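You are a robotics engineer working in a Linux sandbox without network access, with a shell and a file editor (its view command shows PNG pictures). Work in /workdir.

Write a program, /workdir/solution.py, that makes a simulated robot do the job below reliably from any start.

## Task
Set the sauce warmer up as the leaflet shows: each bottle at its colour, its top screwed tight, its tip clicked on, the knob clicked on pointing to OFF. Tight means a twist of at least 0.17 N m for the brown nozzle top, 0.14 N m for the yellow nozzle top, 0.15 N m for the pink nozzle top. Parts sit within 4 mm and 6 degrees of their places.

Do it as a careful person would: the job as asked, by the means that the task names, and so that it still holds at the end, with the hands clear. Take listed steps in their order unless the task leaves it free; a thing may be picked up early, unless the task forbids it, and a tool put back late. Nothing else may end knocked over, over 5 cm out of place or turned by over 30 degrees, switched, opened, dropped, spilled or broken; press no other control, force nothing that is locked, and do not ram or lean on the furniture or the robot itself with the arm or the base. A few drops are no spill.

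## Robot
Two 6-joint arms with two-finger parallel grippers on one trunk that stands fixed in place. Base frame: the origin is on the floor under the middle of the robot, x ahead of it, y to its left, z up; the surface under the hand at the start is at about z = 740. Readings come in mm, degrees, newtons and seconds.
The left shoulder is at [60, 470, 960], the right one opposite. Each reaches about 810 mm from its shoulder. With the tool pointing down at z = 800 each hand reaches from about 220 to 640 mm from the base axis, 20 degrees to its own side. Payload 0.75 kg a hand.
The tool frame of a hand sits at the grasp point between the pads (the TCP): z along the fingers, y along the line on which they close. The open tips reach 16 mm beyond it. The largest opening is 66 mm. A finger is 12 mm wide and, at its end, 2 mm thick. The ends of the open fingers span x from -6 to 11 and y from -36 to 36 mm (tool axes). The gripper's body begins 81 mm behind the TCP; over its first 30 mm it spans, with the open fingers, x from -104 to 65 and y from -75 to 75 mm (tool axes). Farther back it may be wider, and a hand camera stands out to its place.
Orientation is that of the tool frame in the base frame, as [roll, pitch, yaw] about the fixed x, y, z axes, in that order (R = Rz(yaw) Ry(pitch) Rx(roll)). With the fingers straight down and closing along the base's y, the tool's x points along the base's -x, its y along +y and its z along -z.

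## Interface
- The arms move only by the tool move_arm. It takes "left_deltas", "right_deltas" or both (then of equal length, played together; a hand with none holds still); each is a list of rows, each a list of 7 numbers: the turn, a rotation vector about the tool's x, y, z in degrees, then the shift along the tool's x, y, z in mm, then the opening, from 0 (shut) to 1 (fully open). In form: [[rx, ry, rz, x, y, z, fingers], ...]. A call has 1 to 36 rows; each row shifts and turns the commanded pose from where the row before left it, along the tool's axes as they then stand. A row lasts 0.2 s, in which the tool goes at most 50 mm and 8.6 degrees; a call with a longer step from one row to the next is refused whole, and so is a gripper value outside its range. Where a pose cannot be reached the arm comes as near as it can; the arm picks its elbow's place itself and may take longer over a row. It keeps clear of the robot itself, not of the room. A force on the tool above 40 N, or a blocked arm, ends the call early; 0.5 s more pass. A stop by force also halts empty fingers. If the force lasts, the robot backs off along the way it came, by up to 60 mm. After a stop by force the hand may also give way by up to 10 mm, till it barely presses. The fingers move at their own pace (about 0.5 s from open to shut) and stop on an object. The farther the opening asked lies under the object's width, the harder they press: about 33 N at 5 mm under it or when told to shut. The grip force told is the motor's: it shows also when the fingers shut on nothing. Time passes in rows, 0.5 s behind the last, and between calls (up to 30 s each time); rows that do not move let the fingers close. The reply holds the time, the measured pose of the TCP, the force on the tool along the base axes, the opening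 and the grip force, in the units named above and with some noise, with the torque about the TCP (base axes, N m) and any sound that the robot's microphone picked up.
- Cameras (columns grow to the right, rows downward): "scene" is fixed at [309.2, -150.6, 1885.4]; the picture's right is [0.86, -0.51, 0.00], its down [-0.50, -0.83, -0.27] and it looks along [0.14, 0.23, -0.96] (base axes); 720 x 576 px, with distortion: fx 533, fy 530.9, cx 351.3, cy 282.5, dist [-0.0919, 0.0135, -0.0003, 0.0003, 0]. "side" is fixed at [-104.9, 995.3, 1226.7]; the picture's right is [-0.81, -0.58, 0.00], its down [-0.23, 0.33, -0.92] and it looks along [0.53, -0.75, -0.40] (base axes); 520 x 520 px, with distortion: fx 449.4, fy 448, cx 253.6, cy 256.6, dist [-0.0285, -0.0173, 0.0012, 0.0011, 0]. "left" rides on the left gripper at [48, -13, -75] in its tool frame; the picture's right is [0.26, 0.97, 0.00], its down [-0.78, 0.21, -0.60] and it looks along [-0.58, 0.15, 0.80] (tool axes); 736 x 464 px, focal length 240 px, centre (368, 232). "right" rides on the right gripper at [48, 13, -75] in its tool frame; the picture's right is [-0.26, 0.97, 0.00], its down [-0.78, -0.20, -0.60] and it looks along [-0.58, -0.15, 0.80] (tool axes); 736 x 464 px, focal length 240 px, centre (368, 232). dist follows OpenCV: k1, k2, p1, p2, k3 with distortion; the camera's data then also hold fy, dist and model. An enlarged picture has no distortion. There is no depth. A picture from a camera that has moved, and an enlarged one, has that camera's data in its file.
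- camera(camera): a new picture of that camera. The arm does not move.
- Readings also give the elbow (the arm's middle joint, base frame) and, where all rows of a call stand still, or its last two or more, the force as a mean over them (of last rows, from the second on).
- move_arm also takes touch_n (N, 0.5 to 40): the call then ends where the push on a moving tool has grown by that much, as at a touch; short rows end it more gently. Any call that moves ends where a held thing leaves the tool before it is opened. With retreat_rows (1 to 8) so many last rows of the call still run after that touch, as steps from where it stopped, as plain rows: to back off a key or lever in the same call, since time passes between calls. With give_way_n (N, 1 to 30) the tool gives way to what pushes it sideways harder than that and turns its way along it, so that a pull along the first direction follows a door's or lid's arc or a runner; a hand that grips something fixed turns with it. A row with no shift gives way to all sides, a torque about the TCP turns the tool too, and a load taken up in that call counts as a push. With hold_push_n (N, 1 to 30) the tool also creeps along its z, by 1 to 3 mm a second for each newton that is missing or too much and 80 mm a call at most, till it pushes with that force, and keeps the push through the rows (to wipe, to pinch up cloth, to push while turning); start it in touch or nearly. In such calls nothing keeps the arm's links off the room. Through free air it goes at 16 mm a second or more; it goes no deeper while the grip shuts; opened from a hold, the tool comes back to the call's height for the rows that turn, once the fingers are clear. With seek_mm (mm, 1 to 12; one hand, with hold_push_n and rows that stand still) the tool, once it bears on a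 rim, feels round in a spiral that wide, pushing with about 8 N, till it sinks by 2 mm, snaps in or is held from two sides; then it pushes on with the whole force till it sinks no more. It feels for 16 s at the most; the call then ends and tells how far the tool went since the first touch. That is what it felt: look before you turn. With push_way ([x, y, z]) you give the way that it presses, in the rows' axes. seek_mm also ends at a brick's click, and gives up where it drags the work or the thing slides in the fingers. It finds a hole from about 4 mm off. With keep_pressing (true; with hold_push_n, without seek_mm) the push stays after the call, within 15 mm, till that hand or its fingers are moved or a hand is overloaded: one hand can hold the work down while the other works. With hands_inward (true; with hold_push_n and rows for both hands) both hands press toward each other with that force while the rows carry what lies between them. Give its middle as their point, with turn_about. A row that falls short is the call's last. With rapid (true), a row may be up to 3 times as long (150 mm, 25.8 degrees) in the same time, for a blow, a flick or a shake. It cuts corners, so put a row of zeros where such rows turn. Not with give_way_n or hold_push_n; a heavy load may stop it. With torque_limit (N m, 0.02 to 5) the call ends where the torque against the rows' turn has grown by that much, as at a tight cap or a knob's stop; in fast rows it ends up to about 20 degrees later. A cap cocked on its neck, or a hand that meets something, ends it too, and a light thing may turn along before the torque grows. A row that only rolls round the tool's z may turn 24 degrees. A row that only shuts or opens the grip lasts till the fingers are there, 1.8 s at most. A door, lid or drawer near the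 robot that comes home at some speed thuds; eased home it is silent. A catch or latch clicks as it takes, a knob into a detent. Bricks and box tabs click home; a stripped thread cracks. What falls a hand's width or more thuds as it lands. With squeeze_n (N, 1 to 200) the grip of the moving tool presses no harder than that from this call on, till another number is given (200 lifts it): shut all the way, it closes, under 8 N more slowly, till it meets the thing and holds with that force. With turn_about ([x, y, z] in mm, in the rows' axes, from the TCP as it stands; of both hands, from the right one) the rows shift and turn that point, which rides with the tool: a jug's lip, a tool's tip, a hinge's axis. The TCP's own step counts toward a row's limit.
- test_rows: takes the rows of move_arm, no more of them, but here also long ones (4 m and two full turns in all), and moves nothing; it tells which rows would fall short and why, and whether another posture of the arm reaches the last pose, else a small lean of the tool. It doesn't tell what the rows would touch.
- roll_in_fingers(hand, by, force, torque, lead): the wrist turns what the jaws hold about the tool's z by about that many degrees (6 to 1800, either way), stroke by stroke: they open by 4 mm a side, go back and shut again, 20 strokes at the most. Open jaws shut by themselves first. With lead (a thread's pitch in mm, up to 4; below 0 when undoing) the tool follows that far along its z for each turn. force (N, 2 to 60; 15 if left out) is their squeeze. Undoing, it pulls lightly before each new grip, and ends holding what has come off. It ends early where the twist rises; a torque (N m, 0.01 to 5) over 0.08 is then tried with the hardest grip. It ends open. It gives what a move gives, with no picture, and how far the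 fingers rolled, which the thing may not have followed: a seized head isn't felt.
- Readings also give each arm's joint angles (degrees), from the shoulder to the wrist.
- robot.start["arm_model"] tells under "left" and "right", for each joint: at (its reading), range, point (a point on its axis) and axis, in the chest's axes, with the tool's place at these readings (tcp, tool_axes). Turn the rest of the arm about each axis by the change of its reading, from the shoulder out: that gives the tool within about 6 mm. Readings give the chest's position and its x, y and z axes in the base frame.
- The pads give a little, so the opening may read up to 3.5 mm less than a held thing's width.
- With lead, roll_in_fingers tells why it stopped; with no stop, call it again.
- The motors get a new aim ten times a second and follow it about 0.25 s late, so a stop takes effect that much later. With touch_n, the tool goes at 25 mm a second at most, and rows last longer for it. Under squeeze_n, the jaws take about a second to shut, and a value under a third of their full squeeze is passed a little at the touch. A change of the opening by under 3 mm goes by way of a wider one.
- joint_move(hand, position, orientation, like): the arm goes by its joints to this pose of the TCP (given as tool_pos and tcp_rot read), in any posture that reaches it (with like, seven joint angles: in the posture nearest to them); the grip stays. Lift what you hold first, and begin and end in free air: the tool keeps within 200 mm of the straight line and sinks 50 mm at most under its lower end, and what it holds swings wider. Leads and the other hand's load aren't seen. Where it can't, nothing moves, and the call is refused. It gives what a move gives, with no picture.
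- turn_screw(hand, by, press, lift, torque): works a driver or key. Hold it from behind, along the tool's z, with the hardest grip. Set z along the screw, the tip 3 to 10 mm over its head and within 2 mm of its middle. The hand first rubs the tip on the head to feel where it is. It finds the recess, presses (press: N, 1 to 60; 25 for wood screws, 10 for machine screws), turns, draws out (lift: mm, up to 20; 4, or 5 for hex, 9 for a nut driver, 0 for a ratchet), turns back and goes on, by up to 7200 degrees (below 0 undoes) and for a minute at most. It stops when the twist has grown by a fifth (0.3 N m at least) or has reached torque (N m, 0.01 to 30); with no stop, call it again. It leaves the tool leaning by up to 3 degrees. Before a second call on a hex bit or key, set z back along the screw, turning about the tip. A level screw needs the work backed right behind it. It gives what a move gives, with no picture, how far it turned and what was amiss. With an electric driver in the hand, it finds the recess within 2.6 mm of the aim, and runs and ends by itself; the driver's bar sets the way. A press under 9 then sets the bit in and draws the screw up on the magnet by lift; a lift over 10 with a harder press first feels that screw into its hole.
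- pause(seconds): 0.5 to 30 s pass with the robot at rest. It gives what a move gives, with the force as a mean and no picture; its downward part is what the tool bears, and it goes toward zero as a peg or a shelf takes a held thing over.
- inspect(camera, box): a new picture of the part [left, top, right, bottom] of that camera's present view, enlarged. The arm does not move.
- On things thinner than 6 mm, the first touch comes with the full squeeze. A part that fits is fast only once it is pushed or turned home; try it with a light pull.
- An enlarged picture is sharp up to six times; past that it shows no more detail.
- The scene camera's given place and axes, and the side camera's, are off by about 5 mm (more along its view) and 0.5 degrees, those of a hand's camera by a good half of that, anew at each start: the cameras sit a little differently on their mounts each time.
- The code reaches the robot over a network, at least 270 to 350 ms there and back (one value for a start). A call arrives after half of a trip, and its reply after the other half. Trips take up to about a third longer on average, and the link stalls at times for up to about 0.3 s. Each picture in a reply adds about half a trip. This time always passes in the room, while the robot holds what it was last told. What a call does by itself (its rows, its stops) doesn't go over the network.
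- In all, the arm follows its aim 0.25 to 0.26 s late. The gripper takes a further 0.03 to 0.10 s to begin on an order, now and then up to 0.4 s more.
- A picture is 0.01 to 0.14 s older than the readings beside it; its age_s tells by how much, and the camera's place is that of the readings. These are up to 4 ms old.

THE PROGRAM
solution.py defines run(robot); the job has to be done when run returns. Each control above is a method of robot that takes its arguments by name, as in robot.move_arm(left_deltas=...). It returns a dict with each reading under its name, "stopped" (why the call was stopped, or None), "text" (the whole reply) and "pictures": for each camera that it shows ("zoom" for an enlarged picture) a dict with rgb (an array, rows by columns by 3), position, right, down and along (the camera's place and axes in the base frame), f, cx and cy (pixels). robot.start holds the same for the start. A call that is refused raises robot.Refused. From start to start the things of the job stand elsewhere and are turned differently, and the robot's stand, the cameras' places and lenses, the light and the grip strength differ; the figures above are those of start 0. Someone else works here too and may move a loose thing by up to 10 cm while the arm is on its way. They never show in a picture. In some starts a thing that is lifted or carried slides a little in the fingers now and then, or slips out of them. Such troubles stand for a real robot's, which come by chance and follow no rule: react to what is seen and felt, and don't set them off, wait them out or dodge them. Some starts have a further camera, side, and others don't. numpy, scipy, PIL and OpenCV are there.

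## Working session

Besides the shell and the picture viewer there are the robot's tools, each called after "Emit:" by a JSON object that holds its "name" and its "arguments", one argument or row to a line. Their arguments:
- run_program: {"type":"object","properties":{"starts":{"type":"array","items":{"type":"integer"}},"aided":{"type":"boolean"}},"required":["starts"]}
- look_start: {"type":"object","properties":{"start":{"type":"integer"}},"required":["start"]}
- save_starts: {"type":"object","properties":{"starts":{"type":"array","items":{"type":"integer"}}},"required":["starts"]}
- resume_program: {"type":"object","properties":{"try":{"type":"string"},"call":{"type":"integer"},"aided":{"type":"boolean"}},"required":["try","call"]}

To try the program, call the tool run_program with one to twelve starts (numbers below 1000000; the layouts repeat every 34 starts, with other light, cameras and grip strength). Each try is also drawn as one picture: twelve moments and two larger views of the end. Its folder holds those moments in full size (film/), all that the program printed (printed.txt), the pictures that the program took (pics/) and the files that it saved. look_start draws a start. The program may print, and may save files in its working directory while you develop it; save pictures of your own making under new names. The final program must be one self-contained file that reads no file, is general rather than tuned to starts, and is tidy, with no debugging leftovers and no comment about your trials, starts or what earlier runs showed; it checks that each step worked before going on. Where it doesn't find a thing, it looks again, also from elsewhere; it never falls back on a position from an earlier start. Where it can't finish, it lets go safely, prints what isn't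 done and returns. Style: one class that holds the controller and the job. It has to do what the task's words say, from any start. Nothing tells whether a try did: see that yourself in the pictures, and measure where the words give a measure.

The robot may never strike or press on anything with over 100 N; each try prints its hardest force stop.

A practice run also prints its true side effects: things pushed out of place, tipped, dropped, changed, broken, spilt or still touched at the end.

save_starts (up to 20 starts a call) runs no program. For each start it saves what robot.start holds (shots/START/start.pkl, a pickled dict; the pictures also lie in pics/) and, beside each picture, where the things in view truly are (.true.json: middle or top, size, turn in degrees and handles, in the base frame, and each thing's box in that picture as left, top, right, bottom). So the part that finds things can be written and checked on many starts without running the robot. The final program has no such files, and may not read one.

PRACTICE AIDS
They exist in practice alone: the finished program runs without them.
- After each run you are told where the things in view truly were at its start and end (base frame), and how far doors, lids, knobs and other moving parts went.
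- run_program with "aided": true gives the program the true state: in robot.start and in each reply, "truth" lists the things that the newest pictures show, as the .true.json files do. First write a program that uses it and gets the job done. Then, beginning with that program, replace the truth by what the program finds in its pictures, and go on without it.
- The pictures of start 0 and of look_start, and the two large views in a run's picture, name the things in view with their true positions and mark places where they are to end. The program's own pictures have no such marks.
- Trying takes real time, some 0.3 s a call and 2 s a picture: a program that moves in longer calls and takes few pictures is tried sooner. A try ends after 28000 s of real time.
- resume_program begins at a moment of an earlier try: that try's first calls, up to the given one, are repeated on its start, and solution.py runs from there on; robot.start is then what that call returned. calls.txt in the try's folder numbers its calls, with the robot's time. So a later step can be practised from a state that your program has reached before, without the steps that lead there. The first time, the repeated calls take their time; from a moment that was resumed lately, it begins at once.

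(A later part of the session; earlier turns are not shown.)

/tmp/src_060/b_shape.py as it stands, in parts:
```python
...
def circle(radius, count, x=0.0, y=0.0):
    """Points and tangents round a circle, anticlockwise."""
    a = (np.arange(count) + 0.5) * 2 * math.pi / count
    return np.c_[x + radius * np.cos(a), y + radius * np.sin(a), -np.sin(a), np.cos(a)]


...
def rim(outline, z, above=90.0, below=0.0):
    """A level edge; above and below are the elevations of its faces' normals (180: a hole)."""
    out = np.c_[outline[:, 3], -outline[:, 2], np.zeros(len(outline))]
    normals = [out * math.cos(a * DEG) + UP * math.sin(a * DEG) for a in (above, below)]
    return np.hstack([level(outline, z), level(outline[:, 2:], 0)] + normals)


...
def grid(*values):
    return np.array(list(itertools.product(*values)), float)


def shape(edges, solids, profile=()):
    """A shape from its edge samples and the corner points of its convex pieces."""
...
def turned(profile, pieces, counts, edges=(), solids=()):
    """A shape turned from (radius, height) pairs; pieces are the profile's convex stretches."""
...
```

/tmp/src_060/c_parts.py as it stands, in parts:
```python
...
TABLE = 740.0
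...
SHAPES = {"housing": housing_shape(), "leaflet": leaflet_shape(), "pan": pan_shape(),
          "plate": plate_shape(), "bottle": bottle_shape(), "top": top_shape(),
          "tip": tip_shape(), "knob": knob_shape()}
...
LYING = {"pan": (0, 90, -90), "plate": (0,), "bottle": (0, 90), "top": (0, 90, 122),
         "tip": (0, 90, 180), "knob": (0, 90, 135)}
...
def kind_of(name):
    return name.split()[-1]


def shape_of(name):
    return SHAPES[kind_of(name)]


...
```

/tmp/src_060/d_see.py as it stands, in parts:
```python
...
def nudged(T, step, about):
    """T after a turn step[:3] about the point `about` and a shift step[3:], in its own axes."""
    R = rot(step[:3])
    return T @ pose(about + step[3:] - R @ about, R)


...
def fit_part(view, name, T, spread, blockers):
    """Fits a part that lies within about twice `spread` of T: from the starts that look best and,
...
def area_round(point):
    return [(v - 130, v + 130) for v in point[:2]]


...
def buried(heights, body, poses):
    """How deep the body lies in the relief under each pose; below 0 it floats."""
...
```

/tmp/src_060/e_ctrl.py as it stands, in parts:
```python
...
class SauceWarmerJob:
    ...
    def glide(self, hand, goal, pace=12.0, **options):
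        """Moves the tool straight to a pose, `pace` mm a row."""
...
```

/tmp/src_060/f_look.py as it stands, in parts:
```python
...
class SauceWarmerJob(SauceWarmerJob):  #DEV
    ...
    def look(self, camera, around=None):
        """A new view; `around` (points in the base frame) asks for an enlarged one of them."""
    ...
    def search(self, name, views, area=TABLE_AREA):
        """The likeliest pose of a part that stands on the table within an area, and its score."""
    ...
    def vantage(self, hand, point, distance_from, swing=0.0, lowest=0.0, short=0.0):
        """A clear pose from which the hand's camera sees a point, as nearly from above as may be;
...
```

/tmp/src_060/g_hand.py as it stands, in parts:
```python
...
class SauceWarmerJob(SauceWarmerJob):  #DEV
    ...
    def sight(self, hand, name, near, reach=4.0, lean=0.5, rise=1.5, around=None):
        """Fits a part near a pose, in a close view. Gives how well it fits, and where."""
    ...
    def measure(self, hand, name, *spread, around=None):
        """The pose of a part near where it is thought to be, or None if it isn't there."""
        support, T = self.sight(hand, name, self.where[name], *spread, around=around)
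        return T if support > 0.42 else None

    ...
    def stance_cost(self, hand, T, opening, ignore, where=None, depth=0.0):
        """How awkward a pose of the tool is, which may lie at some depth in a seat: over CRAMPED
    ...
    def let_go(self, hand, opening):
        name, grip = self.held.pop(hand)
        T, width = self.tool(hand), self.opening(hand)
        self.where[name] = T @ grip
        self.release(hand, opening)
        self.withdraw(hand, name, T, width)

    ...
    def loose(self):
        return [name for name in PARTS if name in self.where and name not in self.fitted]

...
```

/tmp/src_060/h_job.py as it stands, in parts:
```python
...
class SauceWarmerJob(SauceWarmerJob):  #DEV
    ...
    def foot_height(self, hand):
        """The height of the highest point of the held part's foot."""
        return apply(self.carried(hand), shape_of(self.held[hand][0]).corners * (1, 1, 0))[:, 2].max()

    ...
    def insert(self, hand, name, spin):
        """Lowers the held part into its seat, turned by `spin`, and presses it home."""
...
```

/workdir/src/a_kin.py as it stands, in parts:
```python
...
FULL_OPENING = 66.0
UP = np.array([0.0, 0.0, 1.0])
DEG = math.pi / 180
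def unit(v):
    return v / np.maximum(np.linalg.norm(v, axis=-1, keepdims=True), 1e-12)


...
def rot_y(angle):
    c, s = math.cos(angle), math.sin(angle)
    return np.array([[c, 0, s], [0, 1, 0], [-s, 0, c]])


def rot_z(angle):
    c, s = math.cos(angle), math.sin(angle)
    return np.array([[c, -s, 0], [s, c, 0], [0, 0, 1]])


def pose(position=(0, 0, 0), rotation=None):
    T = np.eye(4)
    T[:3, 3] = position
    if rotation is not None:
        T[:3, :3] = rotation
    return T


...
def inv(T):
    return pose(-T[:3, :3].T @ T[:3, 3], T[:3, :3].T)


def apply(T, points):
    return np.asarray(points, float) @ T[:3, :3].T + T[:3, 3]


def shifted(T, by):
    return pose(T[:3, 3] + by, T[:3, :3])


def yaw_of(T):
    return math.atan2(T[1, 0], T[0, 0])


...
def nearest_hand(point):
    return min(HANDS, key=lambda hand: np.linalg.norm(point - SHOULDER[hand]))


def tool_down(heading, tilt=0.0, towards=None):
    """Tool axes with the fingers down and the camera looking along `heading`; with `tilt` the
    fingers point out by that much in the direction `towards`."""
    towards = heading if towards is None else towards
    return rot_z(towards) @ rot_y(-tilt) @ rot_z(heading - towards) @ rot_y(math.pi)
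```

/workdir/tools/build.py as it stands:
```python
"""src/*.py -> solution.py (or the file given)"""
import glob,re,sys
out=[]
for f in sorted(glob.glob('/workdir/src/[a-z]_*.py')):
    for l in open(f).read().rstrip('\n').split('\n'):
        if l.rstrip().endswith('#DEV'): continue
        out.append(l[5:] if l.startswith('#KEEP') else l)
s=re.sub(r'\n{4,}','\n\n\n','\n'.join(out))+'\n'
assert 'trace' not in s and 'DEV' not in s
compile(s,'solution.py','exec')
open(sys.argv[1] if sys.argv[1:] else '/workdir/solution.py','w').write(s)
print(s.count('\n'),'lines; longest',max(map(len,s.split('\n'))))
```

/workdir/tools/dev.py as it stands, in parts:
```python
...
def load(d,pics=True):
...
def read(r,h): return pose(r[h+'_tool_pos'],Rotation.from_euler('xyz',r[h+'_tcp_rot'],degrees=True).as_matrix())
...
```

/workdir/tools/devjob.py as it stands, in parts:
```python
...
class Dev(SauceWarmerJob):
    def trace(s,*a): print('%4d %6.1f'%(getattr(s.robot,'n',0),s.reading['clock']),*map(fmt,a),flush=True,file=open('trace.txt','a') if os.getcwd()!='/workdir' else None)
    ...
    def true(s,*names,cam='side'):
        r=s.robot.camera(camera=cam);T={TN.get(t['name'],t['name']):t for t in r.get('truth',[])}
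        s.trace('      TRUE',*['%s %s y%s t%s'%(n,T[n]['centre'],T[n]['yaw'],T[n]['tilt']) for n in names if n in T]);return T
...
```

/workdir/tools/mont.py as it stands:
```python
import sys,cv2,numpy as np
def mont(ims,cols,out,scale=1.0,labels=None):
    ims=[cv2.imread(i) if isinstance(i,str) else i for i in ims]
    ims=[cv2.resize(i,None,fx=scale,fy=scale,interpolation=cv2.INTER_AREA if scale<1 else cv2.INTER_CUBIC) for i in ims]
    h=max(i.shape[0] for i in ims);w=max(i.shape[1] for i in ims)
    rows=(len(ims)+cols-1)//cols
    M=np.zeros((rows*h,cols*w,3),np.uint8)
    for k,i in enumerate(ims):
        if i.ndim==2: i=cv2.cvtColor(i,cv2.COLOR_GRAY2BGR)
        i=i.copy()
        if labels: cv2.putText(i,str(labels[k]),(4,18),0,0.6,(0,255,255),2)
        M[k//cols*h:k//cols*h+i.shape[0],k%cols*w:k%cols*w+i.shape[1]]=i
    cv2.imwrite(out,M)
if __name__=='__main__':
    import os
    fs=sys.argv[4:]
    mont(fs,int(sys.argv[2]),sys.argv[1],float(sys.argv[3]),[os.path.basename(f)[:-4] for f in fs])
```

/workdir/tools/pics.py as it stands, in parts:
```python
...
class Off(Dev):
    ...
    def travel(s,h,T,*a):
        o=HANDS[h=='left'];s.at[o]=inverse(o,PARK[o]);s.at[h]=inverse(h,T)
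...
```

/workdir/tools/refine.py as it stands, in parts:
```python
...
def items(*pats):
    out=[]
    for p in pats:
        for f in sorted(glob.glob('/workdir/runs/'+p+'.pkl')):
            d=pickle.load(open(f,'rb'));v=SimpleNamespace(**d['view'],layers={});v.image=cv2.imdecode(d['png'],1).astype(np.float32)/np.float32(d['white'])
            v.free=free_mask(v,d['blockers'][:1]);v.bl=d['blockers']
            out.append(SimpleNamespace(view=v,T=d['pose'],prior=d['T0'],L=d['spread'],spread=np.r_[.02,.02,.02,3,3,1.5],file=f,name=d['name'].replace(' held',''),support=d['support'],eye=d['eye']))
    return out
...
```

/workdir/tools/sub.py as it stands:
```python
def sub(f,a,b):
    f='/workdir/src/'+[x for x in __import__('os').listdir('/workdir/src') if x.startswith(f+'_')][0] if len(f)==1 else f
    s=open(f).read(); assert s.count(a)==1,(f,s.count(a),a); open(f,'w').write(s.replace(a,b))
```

```bash
cd /workdir && python3 - <<'EOF'
import glob,re,numpy as np,collections
S=collections.defaultdict(list)
for f in glob.glob('runs/05[3489]_*/trace.txt')+glob.glob('runs/04[0-7]_*/trace.txt'):
    L=[l for l in open(f) if ' settle ' not in l and 'NOTE' not in l]
    for a,b in zip(L,L[1:]):
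        m=re.search(r'measure (?:\w+ )?(\w+) (\d\.\d+) (\d\.\d+) <\S+ \S+ (\S+)',a)
        if m and ' shut ' in b and float(m[4])<750: S[m[1]].append(float(m[2]))
for k,v in S.items(): print(k,len(v),np.percentile(v,[0,1,5,25,50]).round(2))
EOF
cat > /tmp/c.py <<'EOF'
import sys; sys.path.insert(0,'/workdir/tools')
from devjob import *
import random
fs=sorted(glob.glob('/workdir/runs/05[89]_*/fits/*_tip.pkl'));random.seed(1);random.shuffle(fs);out=[]
for f in fs:
    d=pickle.load(open(f,'rb'));W=d['eye']@d['pose']
    if W[2,3]>750 or d['support']<.5: continue
    ang=math.acos(unit(inv(d['pose'])[:3,3])[2])/DEG
    if ang<25: continue
    v=SimpleNamespace(**d['view'],layers={});v.image=cv2.imdecode(d['png'],1).astype(np.float32)/np.float32(d['white']);v.free=np.ones(v.image.shape[:2],np.float32)
    S=np.diag([1*DEG,1*DEG,1e-3,2.5,2.5,2.5]);b=SHAPES['tip']
    r=[fit_part(v,d['name'],nudged(d['pose'],np.r_[a,0,0,0,0,0],b.middle),S,d['blockers']).support for a in (0,math.pi)]
    out.append((round(ang),d['name'][0],round(r[0],2),round(r[1],2)))
    if len(out)>=36: break
print(' | '.join('%d %s %.2f %.2f'%o for o in sorted(out)))
EOF
python3 /tmp/c.py
```

```text
pan 70 [0.47 0.56 0.62 0.67 0.68]
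plate 42 [0.75 0.75 0.76 0.8  0.81]
bottle 221 [0.61 0.71 0.76 0.84 0.86]
top 194 [0.55 0.62 0.66 0.73 0.76]
tip 190 [0.51 0.62 0.72 0.78 0.82]
knob 45 [0.64 0.65 0.68 0.74 0.78]
housing 20 [0.66 0.66 0.67 0.73 0.74]
25 p 0.77 0.65 | 25 y 0.92 0.66 | 27 b 0.91 0.65 | 27 p 0.83 0.60 | 27 p 0.85 0.61 | 28 p 0.83 0.60 | 28 p 0.86 0.58 | 29 p 0.80 0.57 | 29 p 0.85 0.58 | 29 y 0.87 0.62 | 30 b 0.80 0.47 | 30 b 0.80 0.48 | 31 p 0.86 0.61 | 31 y 0.84 0.63 | 31 y 0.89 0.56 | 33 y 0.86 0.57 | 35 b 0.71 0.47 | 36 b 0.78 0.51 | 36 p 0.86 0.53 | 37 p 0.81 0.53 | 38 b 0.81 0.54 | 40 b 0.86 0.55 | 40 p 0.81 0.52 | 40 p 0.81 0.54 | 44 p 0.85 0.52 | 45 p 0.77 0.50 | 46 b 0.82 0.54 | 50 p 0.86 0.53 | 50 p 0.87 0.47
```

```bash
cd /workdir/runs/060_start511 && ls pics | grep png | sort -n | tr '\n' ' ' | sed 's/.png//g; s/_zoom//g' | cut -c150-1500; ls film
```

```text
ht 038_scene 040_scene 043_right 045_right 049_left 052_left 055 058 064 067 068_scene 076 082 092 094 102 105 106_scene 112 115 117 126 130 137 140 147 152 158 160 161 166 172 175 179 185 188 195 200 205 208 209 213 216 218 226 229 231 232 235 240 242 243 254 256 259 262 269 272 274 275 278 284 286 287 292 299 302 305 315 317 324 329 334 336 337 341 344 346 352 355 357 369 371 372 379 381 388 391 394 486 490 493 498 500 507 512 517 519 520 526 532 535 538 603 606 609 615 618 625 629 638 640 641 650 653 655 657 659 665 668 671 738 741 744 751 753 760 764 771 773 774 780 787 790 793 799 801 802 808 815 818 820 826 828 829 836 844 847 849 854 856 857 860 862 868 871 873 874 876 878 879 881 883 884 886 897 900 901 903 906 
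00_0s.png
01_59s.png
02_117s.png
03_178s.png
04_274s.png
05_428s.png
06_593s.png
07_821s.png
08_1013s.png
09_1248s.png
10_1458s.png
11_1744s.png
```

```bash
cd /workdir/runs/060_start511/pics && python3 /workdir/tools/mont.py /workdir/view/m511.png 6 0.33 $(for k in 152 158 160 161 166 172 175 200 205 208 209 213 216 218 226 229 231 232 235 240 242 243 254 256 259 262 269 272 274 275 278 284 286 287 292 299; do echo ${k}_zoom.png; done); awk '$1>=175 && $1<=270' ../calls.txt | awk '{printf "%s:%s:%s ", $1,int($2),substr($4,1,1)}'
```

```text
175:383:m 176:383:i 177:384:i 178:386:m 179:388:m 180:390:m 181:390:i 182:393:m 183:394:j 184:394:i 185:401:m 186:402:i 187:404:m 188:406:m 189:407:j 190:408:m 191:410:m 192:412:m 193:412:i 194:415:m 195:419:m 196:420:i 197:423:m 198:423:i 199:424:i 200:428:m 201:428:i 202:431:m 203:433:m 204:435:m 205:437:m 206:437:i 207:444:m 208:444:i 209:444:i 210:447:m 211:448:m 212:450:m 213:451:m 214:452:m 215:454:m 216:455:m 217:457:m 218:459:m 219:459:i 220:463:m 221:464:i 222:466:m 223:468:j 224:468:i 225:475:m 226:475:i 227:477:m 228:479:m 229:480:j 230:481:m 231:483:m 232:485:m 233:486:i 234:488:m 235:493:m 236:493:i 237:496:m 238:496:i 239:497:i 240:501:m 241:501:i 242:504:m 243:506:m 244:507:m 245:509:m 246:511:m 247:512:i 248:518:m 249:518:i 250:519:i 251:521:m 252:523:m 253:524:m 254:527:m 255:527:i 256:532:m 257:533:j 258:534:m 259:536:m 260:538:m 261:538:i 262:541:m 263:543:m 264:543:i 265:549:m 266:553:m 267:554:i 268:556:m 269:558:m 270:559:m 
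```

View /workdir/view/m511.png

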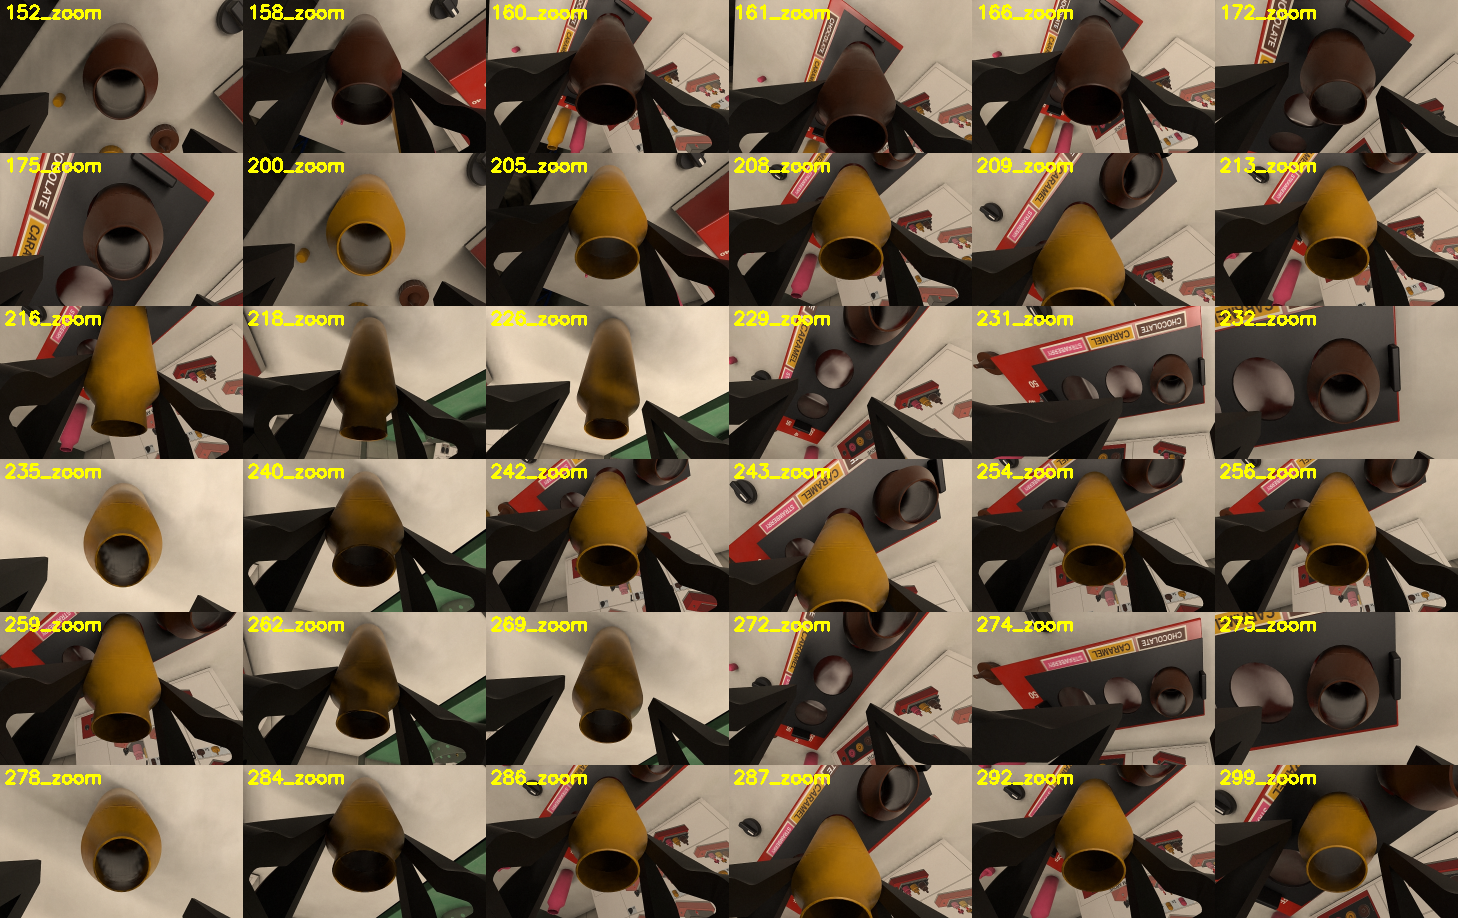

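```bash
cd /workdir && python3 - <<'EOF'
import glob,re,numpy as np,collections
S=collections.defaultdict(list)
for f in glob.glob('runs/05[3489]_*/trace.txt')+glob.glob('runs/04[0-7]_*/trace.txt')+glob.glob('runs/03[1-9]_*/trace.txt'):
    k=None
    for l in open(f):
        m=re.search(r' held (?:\w+ )?([a-z]+) ',l)
        if m: k=m[1]
        m=re.search(r' sunk (\S+)',l)
        if m: S[k].append(float(m[1]))
for k,v in S.items(): print(k,len(v),np.histogram(np.clip(v,-2,9.9),np.arange(-2,10.1,.5))[0])
print(np.arange(-2,10,.5))
EOF
```

```text
plate 98 [ 0  0  0  5  5  6  5  5  1  3  2 10  9  8  7  6  5  4  7  5  3  1  1  0]
bottle 242 [ 1  0  0  0  1  0  0  2  1 21 41 14 15 12  9 15 16 13 15 12 15  8 10 21]
top 407 [  1   6  11  11  32 101  58  19   3   2   2   7  13   7  27  18  17  16
  34  19   3   0   0   0]
tip 184 [ 0  0  0  0  0  0  1  1  1  1  8  9  9 17 19 22 18 17 13 21 25  1  0  1]
knob 88 [ 0  1  4  5  4  6  5  3  0  3  2 11  4  9  6  2  9  5  4  4  1  0  0  0]
pan 191 [94  8  1  3  5  4  2  7  5  1  5  2  2  7  4  5  7  4  3  4  7  1  4  6]
[-2.  -1.5 -1.  -0.5  0.   0.5  1.   1.5  2.   2.5  3.   3.5  4.   4.5
  5.   5.5  6.   6.5  7.   7.5  8.   8.5  9.   9.5]
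```

```bash
cd /workdir && python3 - <<'EOF'
import sys; sys.path.insert(0,'tools')
from sub import sub
sub('h','''        above = shifted(mouth, 4 * UP) @ inv(self.held[hand][1])
        self.glide(hand, above, 5, learn=0.5)''','''        above = shifted(mouth, 4 * UP) @ inv(self.held[hand][1])
        inside = mouth[2, 3] - (5.5 if kind_of(self.held[hand][0]) == "bottle" else 3.8)
        self.glide(hand, above, 5, learn=0.5)''')
sub('h','''self.foot_height(hand) < mouth[2, 3] - 3.8 or''','''self.foot_height(hand) < inside or''')
sub('c','''    body = turned([(6.9, 0), (6.9, 14), (5.1, 18.8)], [(0, 2)], [24, 16, 24])''','''    body = turned([(6.9, 0), (6.9, 14), (5.1, 18.8)], [(0, 2)], [24, 16, 24],
                  [rim(circle(3.8, 12), 0, -90, -90)])''')
sub('d','''def relief(where):''','''def resting(body, R):
    """The pose in which a body, turned by R, rests with its middle over the origin."""
    return pose([*-R[:2] @ body.middle, -np.min(body.corners @ R[2])], R)


def relief(where):''')
sub('g','''            R = rot_y(tilt * DEG) @ roll
            lying = pose([-R[0] @ body.middle, 0, -np.min(body.corners @ R[2])], R)
''','''            lying = resting(body, rot_y(tilt * DEG) @ roll)
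''')
sub('g','''    def find(self, name, hand=None):''','''    def examine(self, name):
        """Tells from close views, taken from three sides, which way up a small part lies."""
        body, found = shape_of(name), self.where[name]
        if body.bound > SMALL:
            return
        middle = apply(found, body.middle)
        heights = relief({other: T for other, T in self.where.items() if other != name})
        guesses = np.array([pose(middle) @ resting(body, rot_z(yaw * DEG) @ rot_y(tilt * DEG))
                            for tilt in LYING[kind_of(name)] for yaw in range(0, 360 if tilt % 180 else 1, 30)])
        guesses[:, 2, 3] += buried(cv2.erode(heights, np.ones((11, 11))), body, guesses)
        hand, guesses, sights = nearest_hand(middle), [found, *guesses], []
        self.jaws[hand] = FULL_OPENING
        for swing in (-70, 0, 70):
            self.travel(hand, self.vantage(hand, middle, 80, swing * DEG, short=70))
            view = self.look(hand, middle + grid(*[(-body.bound - 8, body.bound + 8)] * 3))
            sights.append([self.sight(hand, name, T, 2.5, 1 if abs(T[2, 2]) > 0.995 else 6, 2.0, view=view)
                           for T in guesses])
        best = max(zip(*sights), key=lambda fits: sum(support for support, _ in fits))
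        support, T = max(best, key=lambda pair: pair[0])
        self.trace("examined", name, found, np.array([[f[0] for f in fits] for fits in sights]).mean(0), support, T, T[:3, 2])  #DEV
        self.true(name, cam=hand)  #DEV
        if support > SURE:
            self.where[name] = T if T[2, 2] < 0.97 else pose(T[:3, 3], rot_z(yaw_of(T)))

    def find(self, name, hand=None):''')
sub('g','''            if self.spot(name, views, area_round(middle), last, 0.36):
                return
''','''            if self.spot(name, views, area_round(middle), last, 0.36):
                return
''')
sub('g','''            self.fallen.pop(name, None)
        return score > least''','''            self.fallen.pop(name, None)
            self.examine(name)
        return score > least''')
sub('g','''shape_of(name).bound > 40 else 900''','''shape_of(name).bound > SMALL else 900''')
sub('f','''body.bound < 40:''','''body.bound < SMALL:''')
sub('e','''SURE = 0.5 ''','''SMALL = 40.0                                                 # the radius of a ball round a small part
SURE = 0.5 ''')
sub('g','''rise=1.5, around=None):''','''rise=1.5, around=None, view=None):''')
sub('g','''        view = self.look(hand, around)
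        eye,''','''        view = view or self.look(hand, around)
        eye,''')
sub('g','''        before, seen = self.where[name], self.measure(hand, name)
        if seen is None:
''','''        before = self.where[name]
        support, seen = self.sight(hand, name, before)
        doubtful = body.bound < SMALL and name in self.loose() and name not in dict(self.missed)
        if support < (0.62 if doubtful else 0.42):
''')
sub('g','''        self.let_go(hand, opening)
        rest = ''','''        self.let_go(hand, opening)
        self.missed = [miss for miss in self.missed if miss[0] != name]
        rest = ''')
sub('g','''        """Stands the held part on the free spot that its present grip suits best."""''','''        """Puts the held part on the free spot that its present grip suits best, upright if it can."""''')
sub('g','''        costs = [self.stance_cost(hand, spot @ inv(grip), opening, (name,)) for spot in spots]
''','''        hanging = shifted(resting(shape_of(name), tool_down(0) @ grip[:3, :3]), 3 * UP)
        spots += [spot @ hanging for spot in spots]
        costs = [self.stance_cost(hand, spot @ inv(grip), opening, (name,)) + 100 * (spot[2, 3] != TABLE)
                 for spot in spots]
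''')
EOF
grep -n "def sight" -A18 src/g_hand.py | cut -c1-130
```

```text
5:    def sight(self, hand, name, near, reach=4.0, lean=0.5, rise=1.5, around=None, view=None):
6-        """Fits a part near a pose, in a close view. Gives how well it fits, and where."""
7-        body = shape_of(name)
8-        if around is None:
9-            around = apply(near, body.corners + 2 * reach * np.sign(body.corners))
10-        view = view or self.look(hand, around)
11-        eye, blockers = self.eye(view), self.blockers(view, name)
12-        turn = reach / body.radius if body.period else 1e-3
13-        spread = np.diag([lean * DEG, lean * DEG, turn, reach, reach, rise])
14-        yaws = np.arange(4) * 45 * DEG if name == "knob" else [0]
15-        fit = max((fit_part(view, name, inv(eye) @ near @ pose(rotation=rot_z(yaw)), spread, blockers)
16-                   for yaw in yaws), key=lambda f: f.support)
17-        self.shown(view, name, fit, inv(eye) @ near, spread, blockers)  #DEV
18-        T = eye @ (pointing(view, fit.pose) if name == "knob" else fit.pose)
19-        self.trace("measure", name, fit.support, fit.share, T, (T - near)[:3, 3], "OTHER COLOUR" * int(other_colour(view, name,
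20-        return fit.support * (fit.share > 0.08 and not other_colour(view, name, fit.pose)), T
21-
22-    def measure(self, hand, name, *spread, around=None):
23-        """The pose of a part near where it is thought to be, or None if it isn't there."""
```

```bash
cd /workdir; ls; ls src tools; python3 tools/build.py /tmp/x.py; python3 -c "
import ast;ast.parse(open('/tmp/x.py').read());print('ok')"; wc /tmp/x.py solution.py; diff /tmp/x.py solution.py
```

```text
pics
runs
shots
solution.py
src
start0
tools
view
src:
__pycache__
a_kin.py
b_shape.py
c_parts.py
d_see.py
e_ctrl.py
f_look.py
g_hand.py
h_job.py

tools:
__pycache__
boxfit.py
build.py
bundle.py
calls.py
cen.py
dev.py
devjob.py
devsol.sh
f1.py
f2.py
geo.py
hchk.py
heldfit.py
kinfit.py
lying.py
mont.py
moves.py
ortho0.py
pan.py
pics.py
plancheck.py
play.py
refine.py
refit.py
replay.py
scr.py
servo.py
servo2.py
servo3.py
shake.py
spot.py
stat.py
sub.py
t1.py
t2.py
t3.py
t4.py
t5.py
tab2.py
tables.py
tr.sh
truth.py
x4.sh
2313 lines; longest 117
ok
  2313  14786 122971 /tmp/x.py
  2277  14503 120737 solution.py
  4590  29289 243708 total
341,342c341
<     body = turned([(6.9, 0), (6.9, 14), (5.1, 18.8)], [(0, 2)], [24, 16, 24],
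<                   [rim(circle(3.8, 12), 0, -90, -90)])
---
>     body = turned([(6.9, 0), (6.9, 14), (5.1, 18.8)], [(0, 2)], [24, 16, 24])
784,788d782
< def resting(body, R):
<     """The pose in which a body, turned by R, rests with its middle over the origin."""
<     return pose([*-R[:2] @ body.middle, -np.min(body.corners @ R[2])], R)
< 
< 
830d823
< SMALL = 40.0                                                 # the radius of a ball round a small part
1159c1152
<             if not exact and body.bound < SMALL:
---
>             if not exact and body.bound < 40:
1429c1422
<     def sight(self, hand, name, near, reach=4.0, lean=0.5, rise=1.5, around=None, view=None):
---
>     def sight(self, hand, name, near, reach=4.0, lean=0.5, rise=1.5, around=None):
1434c1427
<         view = view or self.look(hand, around)
---
>         view = self.look(hand, around)
1484d1476
<             self.examine(name)
1487,1508d1478
<     def examine(self, name):
<         """Tells from close views, taken from three sides, which way up a small part lies."""
<         body, found = shape_of(name), self.where[name]
<         if body.bound > SMALL:
<             return
<         middle = apply(found, body.middle)
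<         heights = relief({other: T for other, T in self.where.items() if other != name})
<         guesses = np.array([pose(middle) @ resting(body, rot_z(yaw * DEG) @ rot_y(tilt * DEG))
<                             for tilt in LYING[kind_of(name)] for yaw in range(0, 360 if tilt % 180 else 1, 30)])
<         guesses[:, 2, 3] += buried(cv2.erode(heights, np.ones((11, 11))), body, guesses)
<         hand, guesses, sights = nearest_hand(middle), [found, *guesses], []
<         self.jaws[hand] = FULL_OPENING
<         for swing in (-70, 0, 70):
<             self.travel(hand, self.vantage(hand, middle, 80, swing * DEG, short=70))
<             view = self.look(hand, middle + grid(*[(-body.bound - 8, body.bound + 8)] * 3))
<             sights.append([self.sight(hand, name, T, 2.5, 1 if abs(T[2, 2]) > 0.995 else 6, 2.0, view=view)
<                            for T in guesses])
<         best = max(zip(*sights), key=lambda fits: sum(support for support, _ in fits))
<         support, T = max(best, key=lambda pair: pair[0])
<         if support > SURE:
<             self.where[name] = T if T[2, 2] < 0.97 else pose(T[:3, 3], rot_z(yaw_of(T)))
< 
1517c1487
<                 lowest = 1020 if name in self.fallen or shape_of(name).bound > SMALL else 900
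---
>                 lowest = 1020 if name in self.fallen or shape_of(name).bound > 40 else 900
1650c1620,1621
<             lying = resting(body, rot_y(tilt * DEG) @ roll)
---
>             R = rot_y(tilt * DEG) @ roll
>             lying = pose([-R[0] @ body.middle, 0, -np.min(body.corners @ R[2])], R)
1667,1670c1638,1639
<         before = self.where[name]
<         support, seen = self.sight(hand, name, before)
<         doubtful = body.bound < SMALL and name in self.loose() and name not in dict(self.missed)
<         if support < (0.62 if doubtful else 0.42):
---
>         before, seen = self.where[name], self.measure(hand, name)
>         if seen is None:
1749d1717
<         self.missed = [miss for miss in self.missed if miss[0] != name]
1754c1722
<         """Puts the held part on the free spot that its present grip suits best, upright if it can."""
---
>         """Stands the held part on the free spot that its present grip suits best."""
1758,1761c1726
<         hanging = shifted(resting(shape_of(name), tool_down(0) @ grip[:3, :3]), 3 * UP)
<         spots += [spot @ hanging for spot in spots]
<         costs = [self.stance_cost(hand, spot @ inv(grip), opening, (name,)) + 100 * (spot[2, 3] != TABLE)
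<                  for spot in spots]
---
>         costs = [self.stance_cost(hand, spot @ inv(grip), opening, (name,)) for spot in spots]
1979d1943
<         inside = mouth[2, 3] - (5.5 if kind_of(self.held[hand][0]) == "bottle" else 3.8)
1988c1952
<             if self.foot_height(hand) < inside or "snap" in self.heard:
---
>             if self.foot_height(hand) < mouth[2, 3] - 3.8 or "snap" in self.heard:
```

```bash
cd /workdir; cat tools/devjob.py; cat tools/devsol.sh; cat tools/t2.py; cat tools/pics.py; cat /tmp/a500.py /tmp/b500.py
```

```text
import sys; sys.path.insert(0,'/workdir/tools')
from dev import *
import glob,importlib,os
M=importlib.import_module(os.path.basename(sorted(glob.glob('/workdir/src/[a-z]_*.py'))[-1])[:-3])
globals().update({k:v for k,v in vars(M).items() if not k.startswith('__') and k!='run'})
np.set_printoptions(precision=1,suppress=True,linewidth=250)
TN={'warmer housing':'housing','water pan':'pan','bottle plate':'plate','thermostat knob':'knob','leaflet':'leaflet'}
for c in COLOURS: TN.update({c+' squeeze bottle':c+' bottle',c+' nozzle top':c+' top',c+' tip cap':c+' tip'})
def fmt(a):
    if isinstance(a,np.ndarray):
        if a.shape==(4,4): return '<%.1f %.1f %.1f y%.1f t%.1f>'%(*a[:3,3],yaw_of(a)/DEG,math.acos(min(1,abs(a[2,2])))/DEG)
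        return '['+' '.join('%.*f'%(2 if abs(a).max()<1.5 else 1,x) for x in a.ravel())+']' if a.size else '[]'
    return '%.2f'%a if isinstance(a,(float,np.floating)) else str(a)
class Dev(SauceWarmerJob):
    def trace(s,*a): print('%4d %6.1f'%(getattr(s.robot,'n',0),s.reading['clock']),*map(fmt,a),flush=True,file=open('trace.txt','a') if os.getcwd()!='/workdir' else None)
    def shown(s,view,name,fit,T0=None,spread=None,blockers=()):
        im=np.clip(view.image[...,::-1],0,255).astype(np.uint8).copy()
        im=(255*(im/max(np.percentile(im,99),1)).clip(0,1)**0.7).astype(np.uint8)
        if hasattr(fit,'seen'):
            for p,w in zip(project(view,apply(fit.pose,fit.seen.points)),fit.weights):
                cv2.circle(im,(int(p[0]*16),int(p[1]*16)),24,(0,int(255*w),int(255*(1-w))),-1,cv2.LINE_AA,4)
        cv2.putText(im,'%.2f %.2f'%(fit.support,fit.share),(4,im.shape[0]-8),0,0.7,(255,255,0),2)
        d='fits' if os.getcwd()!='/workdir' else 'view/fits'
        os.makedirs(d,exist_ok=True);cv2.imwrite('%s/%04d_%s.jpg'%(d,getattr(s.robot,'n',0),name.replace(' ','_')),im)
        v={k:x for k,x in vars(view).items() if k not in('layers','image','free')}
        pickle.dump(dict(view=v,png=cv2.imencode('.png',np.clip(view.image*s.white[view.camera]+.5,0,255).astype(np.uint8))[1],white=s.white[view.camera],name=name,T0=T0,spread=spread,blockers=blockers,pose=fit.pose,support=fit.support,eye=s.eye(view)),open('%s/%04d_%s.pkl'%(d,getattr(s.robot,'n',0),name.replace(' ','_')),'wb'))
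    def noted(s,h):
        known=('clock','left_','right_','chest','left joints','right joints','stops so far')
        x=[l[:200] for l in s.reading['text'].split('\n') if not l.startswith(known)]
        if x: s.trace('   NOTE',*x)
    def rep(s,t,h='left'):
        r=s.reading;T=s.tool(h)
        known=('clock','left_','right_','chest','left joints','right joints')
        s.trace(t,T,'F',np.array(r.get(h+'_mean force',r[h+'_wrist_force'])),'Mz %.3f'%(T[:3,2]@r[h+'_torque']),'op',s.opening(h),r[h+'_gripper_force'])
    def true(s,*names,cam='side'):
        r=s.robot.camera(camera=cam);T={TN.get(t['name'],t['name']):t for t in r.get('truth',[])}
        s.trace('      TRUE',*['%s %s y%s t%s'%(n,T[n]['centre'],T[n]['yaw'],T[n]['tilt']) for n in names if n in T]);return T
    def failed(s):
        import traceback;s.trace('FAILED',' < '.join('%s:%d'%(f.name,f.lineno) for f in traceback.extract_tb(sys.exc_info()[2])[::-1]),sys.exc_info()[1]);s.save('failed%d'%s.robot.n)
    def thread(s,name):
        if 'truth' not in s.robot.r.start: return
        T={TN.get(t['name']):t for t in s.robot.camera(camera='left').get('truth',[])}
        if name in T and holder_of(name) in T:
            a=T[holder_of(name)]['yaw']-T[name]['yaw'];z=vars(s).setdefault('zero',{}).setdefault(name,a)
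            s.trace('      THREAD %.0f bottle yaw %.0f'%((a-z+30)%360-30,T[holder_of(name)]['yaw']),T[name]['centre'],T[name]['tilt'],*(['H',*T['housing']['centre'][:2],T['housing']['yaw']] if 'housing' in T else []))
    def centred(s,name):
        if 'truth' not in s.robot.r.start: return
        T={TN.get(t['name']):t for t in s.robot.camera(camera='left').get('truth',[])}
        if 'housing' not in T: return
        H=pose([*T['housing']['centre'][:2],0],rot_z(T['housing']['yaw']*DEG));o=[]
        for n in ['pan','plate']+[c+k for c in COLOURS for k in(' bottle',' top')]:
            if n in T: o+=[n[0]+n.split()[-1][:2],np.array(T[n]['centre'][:2])-apply(H,[-32.3+71*s.holes.get(colour_of(n),0),4.9,0])[:2]]+(['t%d z%d'%(T[n]['tilt'],T[n]['centre'][2])] if n==name else [])
        s.trace('      OFFS',*o)
    def candidate(s,*a): pass
    def keep(s,name,views,area,last):
        if os.getcwd()=='/workdir': return
        V=[{**{k:x for k,x in vars(v).items() if k not in('layers','image','free')},'png':cv2.imencode('.png',np.clip(v.image*s.white[v.camera]+.5,0,255).astype(np.uint8))[1]} for v in views]
        T=s.true(name,cam=views[-1].camera) if 'truth' in s.robot.r.start else {}
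        pickle.dump(({k:v for k,v in vars(s).items() if k not in('robot','views')},name,V,area,last,T.get(name)),open('spot_%04d.pkl'%s.robot.n,'wb'))
    def save(s,tag):
        pickle.dump(({k:v for k,v in vars(s).items() if k not in('robot','views')},s.robot.n,s.robot.start),open(f'state_{tag}.pkl'.replace(' ','_'),'wb'));s.trace('SAVED',tag)
    @classmethod
    def resume(c,robot,path):
        d,n,st=pickle.load(open(path,'rb'));s=c(SimpleNamespace(start=st));vars(s).update(d);s.robot=Log(robot);s.robot.n=n;s.robot.start=st
        s.retrying='failed' in path;print('resumed',path,robot.start.get('clock'),s.reading['clock']);return s
    def compare(s,things):
        out=[]
        for t in things:
            n=TN[t['name']]
            if n not in s.where: out.append(n+' MISSING');continue
            T=s.where[n];b=shape_of(n);d=apply(T,b.middle)-t['centre']
            out.append(n[:2]+n.split()[-1][:3]+'(%.0f,%.0f'%tuple(d[:2])+(',%.0fd'%(wrap(yaw_of(T)-t['yaw']*DEG,b.period)/DEG) if b.period else '')+')')
        print('ERR',*out)

def main(robot,state=None):
    import traceback
    j=Dev.resume(robot,'/workdir/runs/'+state) if state else Dev(Log(robot));t=time.time()
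    try: j.work()
    except Exception as e:
        j.trace('FAILED',traceback.format_exc());print('FAILED',repr(e)[:200])
    print('fitted',len(j.fitted),'real %.0f cpu %.0f'%(time.time()-t,time.process_time()))
#!/bin/bash
# devsol.sh [state] : makes solution.py the logging stub
printf "import sys; sys.path.insert(0,'/workdir/tools')\nfrom devjob import *\ndef run(robot): main(robot${1:+,'$1'})\n" > /workdir/solution.py
import sys; sys.path.insert(0,'/workdir/tools')
from devjob import *
import traceback
class Drop(Dev):
    drops={}
    def follow(s,hand,path,*a,**k):
        name=s.held.get(hand,('',))[0]
        if s.drops.get(name) and sys._getframe(1).f_code.co_name=='travel':
            n=max(1,int(len(path)*s.drops[name].pop(0)))
            super().follow(hand,path[:n],rest=0);s.jaws[hand]=min(66,s.opening(hand)+16)
            try: super().follow(hand,path[n:n+1],rest=3)
            finally: s.trace('DROPPED',name);s.true(name,cam='scene')
            s.lose(hand)
        return super().follow(hand,path,*a,**k)
    def persist(s,f,*a):
        for _ in range(4):
            try:
                if s.retrying: s.free_hands()
                if f==s.place: s.find_warmer()
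                f(*a);s.retrying=False;print('ok',*a);return True
            except RuntimeError as e: s.failed();print('  ',str(e)[:60]);s.retrying=True;s.missed=[]
        print('GAVE UP',*a)
    def carry(s,name):
        """takes it toward the warmer (dropping it on the way the first time), then stands it down"""
        if name not in s.where: s.find(name)
        s.make_room(name)
        if s.drops.get(name):
            p=s.fetch(name);T=p.goal@inv(s.held[p.hand][1]);s.travel(p.hand,s.raised(p.hand,T,T[2,3]+60),30)
        if not s.move_aside(name): raise RuntimeError('no plan')
        s.true(name,cam='scene')
    def seat(s,name,where=None):
        w=dict(where or s.where)
        if holder_of(name) not in s.fitted+['housing']: w[holder_of(name)]=s.seat(holder_of(name),w)
        return super().seat(name,w)
def catch(j):
    for n in PARTS[:5]: j.persist(j.place,n)
    for name,pull in (('yellow top',(-22,0,0)),('pink top',(18,-12,0)),('brown top',(5,22,0))):
        plan=j.fetch(name);hand=plan.hand;T=plan.goal@inv(j.held[hand][1])
        j.travel(hand,j.raised(hand,T,T[2,3]+77),30);spin=inv(j.seat(name))@plan.goal
        j.check_held(hand);j.look_at_seat(hand,name);goal=j.seat(name)@spin
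        above=shifted(goal,11*UP)@inv(j.held[hand][1]);j.glide(hand,above,5,learn=.5)
        j.glide(hand,shifted(above,16*UP),4);print('CAUGHT (no)',j.has_caught(hand,name))
        j.glide(hand,above,5);j.settle(hand,above,.7,2.5);j.heard=''
        j.trace('entered',j.enter(hand,goal[2,3]+7.2));j.relax(hand)
        j.glide(hand,shifted(j.tool(hand),20*UP),4);print('CAUGHT (yes)',j.has_caught(hand,name));j.true(name,holder_of(name),cam=hand)
        j.glide(hand,goal@inv(j.held[hand][1]),3)
        B=pose(goal[:3,3]-60*UP);j.glide(hand,shifted(B@pose(rotation=rot(np.cross(UP,pull)/95))@inv(B)@j.tool(hand),3*UP),3)
        j.fitted.append(name);j.turned[name]=0;j.relax(hand);j.let_go(hand,54);j.true(name,holder_of(name),cam=hand)
        j.persist(j.check_seated,hand,name);j.true(name,holder_of(name),cam=hand)
def run(robot,plans):
    for k,plan in enumerate(plans):
        try: os.mkdir('/tmp/ticket/%d'%k);break
        except FileExistsError: pass
    j=Drop(Log(robot));print('scenario',k,plan)
    try:
        j.survey();j.save('survey')
        if plan=='catch': return catch(j)
        j.drops={n:list(f) for n,f in plan.items()}
        for n in plan: j.persist(j.place if n in('pan','plate') else j.carry,n)
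    except Exception: print(traceback.format_exc()[-600:])
"""offline state from the pics of a run of the real file"""
import sys; sys.path.insert(0,'/workdir/tools')
from devjob import *
import json
def picture(f):
    d=json.load(open(f[:-4]+'.json'));d['rgb']=cv2.imread(f)[...,::-1];return d
class Feed:
    Refused=KeyError;n=0
    def __init__(s,run):
        s.files=sorted(glob.glob(f'/workdir/runs/{run}/pics/*.png'),key=lambda f:int(os.path.basename(f).split('_')[0]))
        s.start={'pictures':{f[:-4].split('_')[-1]:picture(f) for f in s.files if '/000_' in f},'clock':0,'left_opening':66.,'right_opening':66.};s.r=s;s.seek(1)
    def seek(s,n): s.queue=[f for f in s.files if int(os.path.basename(f).split('_')[0])>=n]
    def camera(s,camera,**k):
        f=s.queue.pop(0);s.n=int(os.path.basename(f).split('_')[0]);return {'pictures':{camera:picture(f),'zoom':picture(f)}}
    inspect=camera
class Off(Dev):
    def __init__(s,run):
        super().__init__(Feed(run));s.at={h:inverse(h,PARK[h]) for h in HANDS};c=f'/tmp/off_{run}.pkl'
        if not os.path.exists(c):
            s.survey();pickle.dump({k:v for k,v in vars(s).items() if k!='robot'},open(c,'wb'))
        vars(s).update(pickle.load(open(c,'rb')))
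    def joints(s,h): return s.at[h].copy()
    def travel(s,h,T,*a):
        o=HANDS[h=='left'];s.at[o]=inverse(o,PARK[o]);s.at[h]=inverse(h,T)
    def fit_upto(s,names):
        for n in names: s.where[n]=s.seat(n);s.fitted.append(n)
def ax(T): return fmt(T)+' axis '+fmt(T[:3,2])
import sys; sys.path.insert(0,'/workdir/tools')
from pics import *
j=Off('060_start500');print(j.table,{n:fmt(T) for n,T in j.where.items()})
j.fit_upto(PARTS[:8]);n='brown tip';last=j.where[n]
j.missed.append((n,last[:3,3]))
j.robot.seek(646);V=[j.look('right') for _ in range(3)];area=area_round(last[:3,3])
a=j.search(n,V,area);print('upright',a[0],ax(a[1]))
b=j.search_fallen(n,V,area,last);print('fallen',b[0],ax(b[1]))
import sys; sys.path.insert(0,'/workdir/tools')
from pics import *
j=Off('060_start500');j.fit_upto(PARTS[:8]);n='brown tip';body=shape_of(n)
def rest(mid,tilt,yaw):
    R=rot_z(yaw)@rot_y(tilt*DEG);return pose([*(mid[:2]-R[:2]@body.middle),TABLE-np.min(body.corners@R[2])],R)
for k in (653,671,674,818,826,869,1003):
    j.robot.seek(k);v=j.look('right');E=j.eye(v)
    m=colour_map(v.image,'brown');m[:,-60:]=0;ys,xs=np.nonzero(m>.5);d=E[:3,:3]@[(np.median(xs)-v.cx)/v.f,(np.median(ys)-v.cy)/v.f,1];mid=E[:3,3]+d*(748-E[2,3])/d[2]
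    t=time.time();R=[]
    for tilt in LYING['tip']:
        for yaw in (np.arange(12)*30*DEG if tilt%180 else [0]):
            T=rest(mid,tilt,yaw);S=np.diag([(10 if tilt%180 else 1)*DEG,1*DEG,1e-3,2.5,2.5,2.5])
            f=fit_part(v,n,inv(E)@T,S,j.blockers(v,n));R.append((round(f.support,2),tilt,round(yaw/DEG),fmt((E@f.pose)[:3,2])))
    print(k,fmt(mid),'%.1fs'%(time.time()-t),'up',R[0][0],'down',R[-1][0],'lying',[r[0] for r in R[1:-1]],max(R))
```

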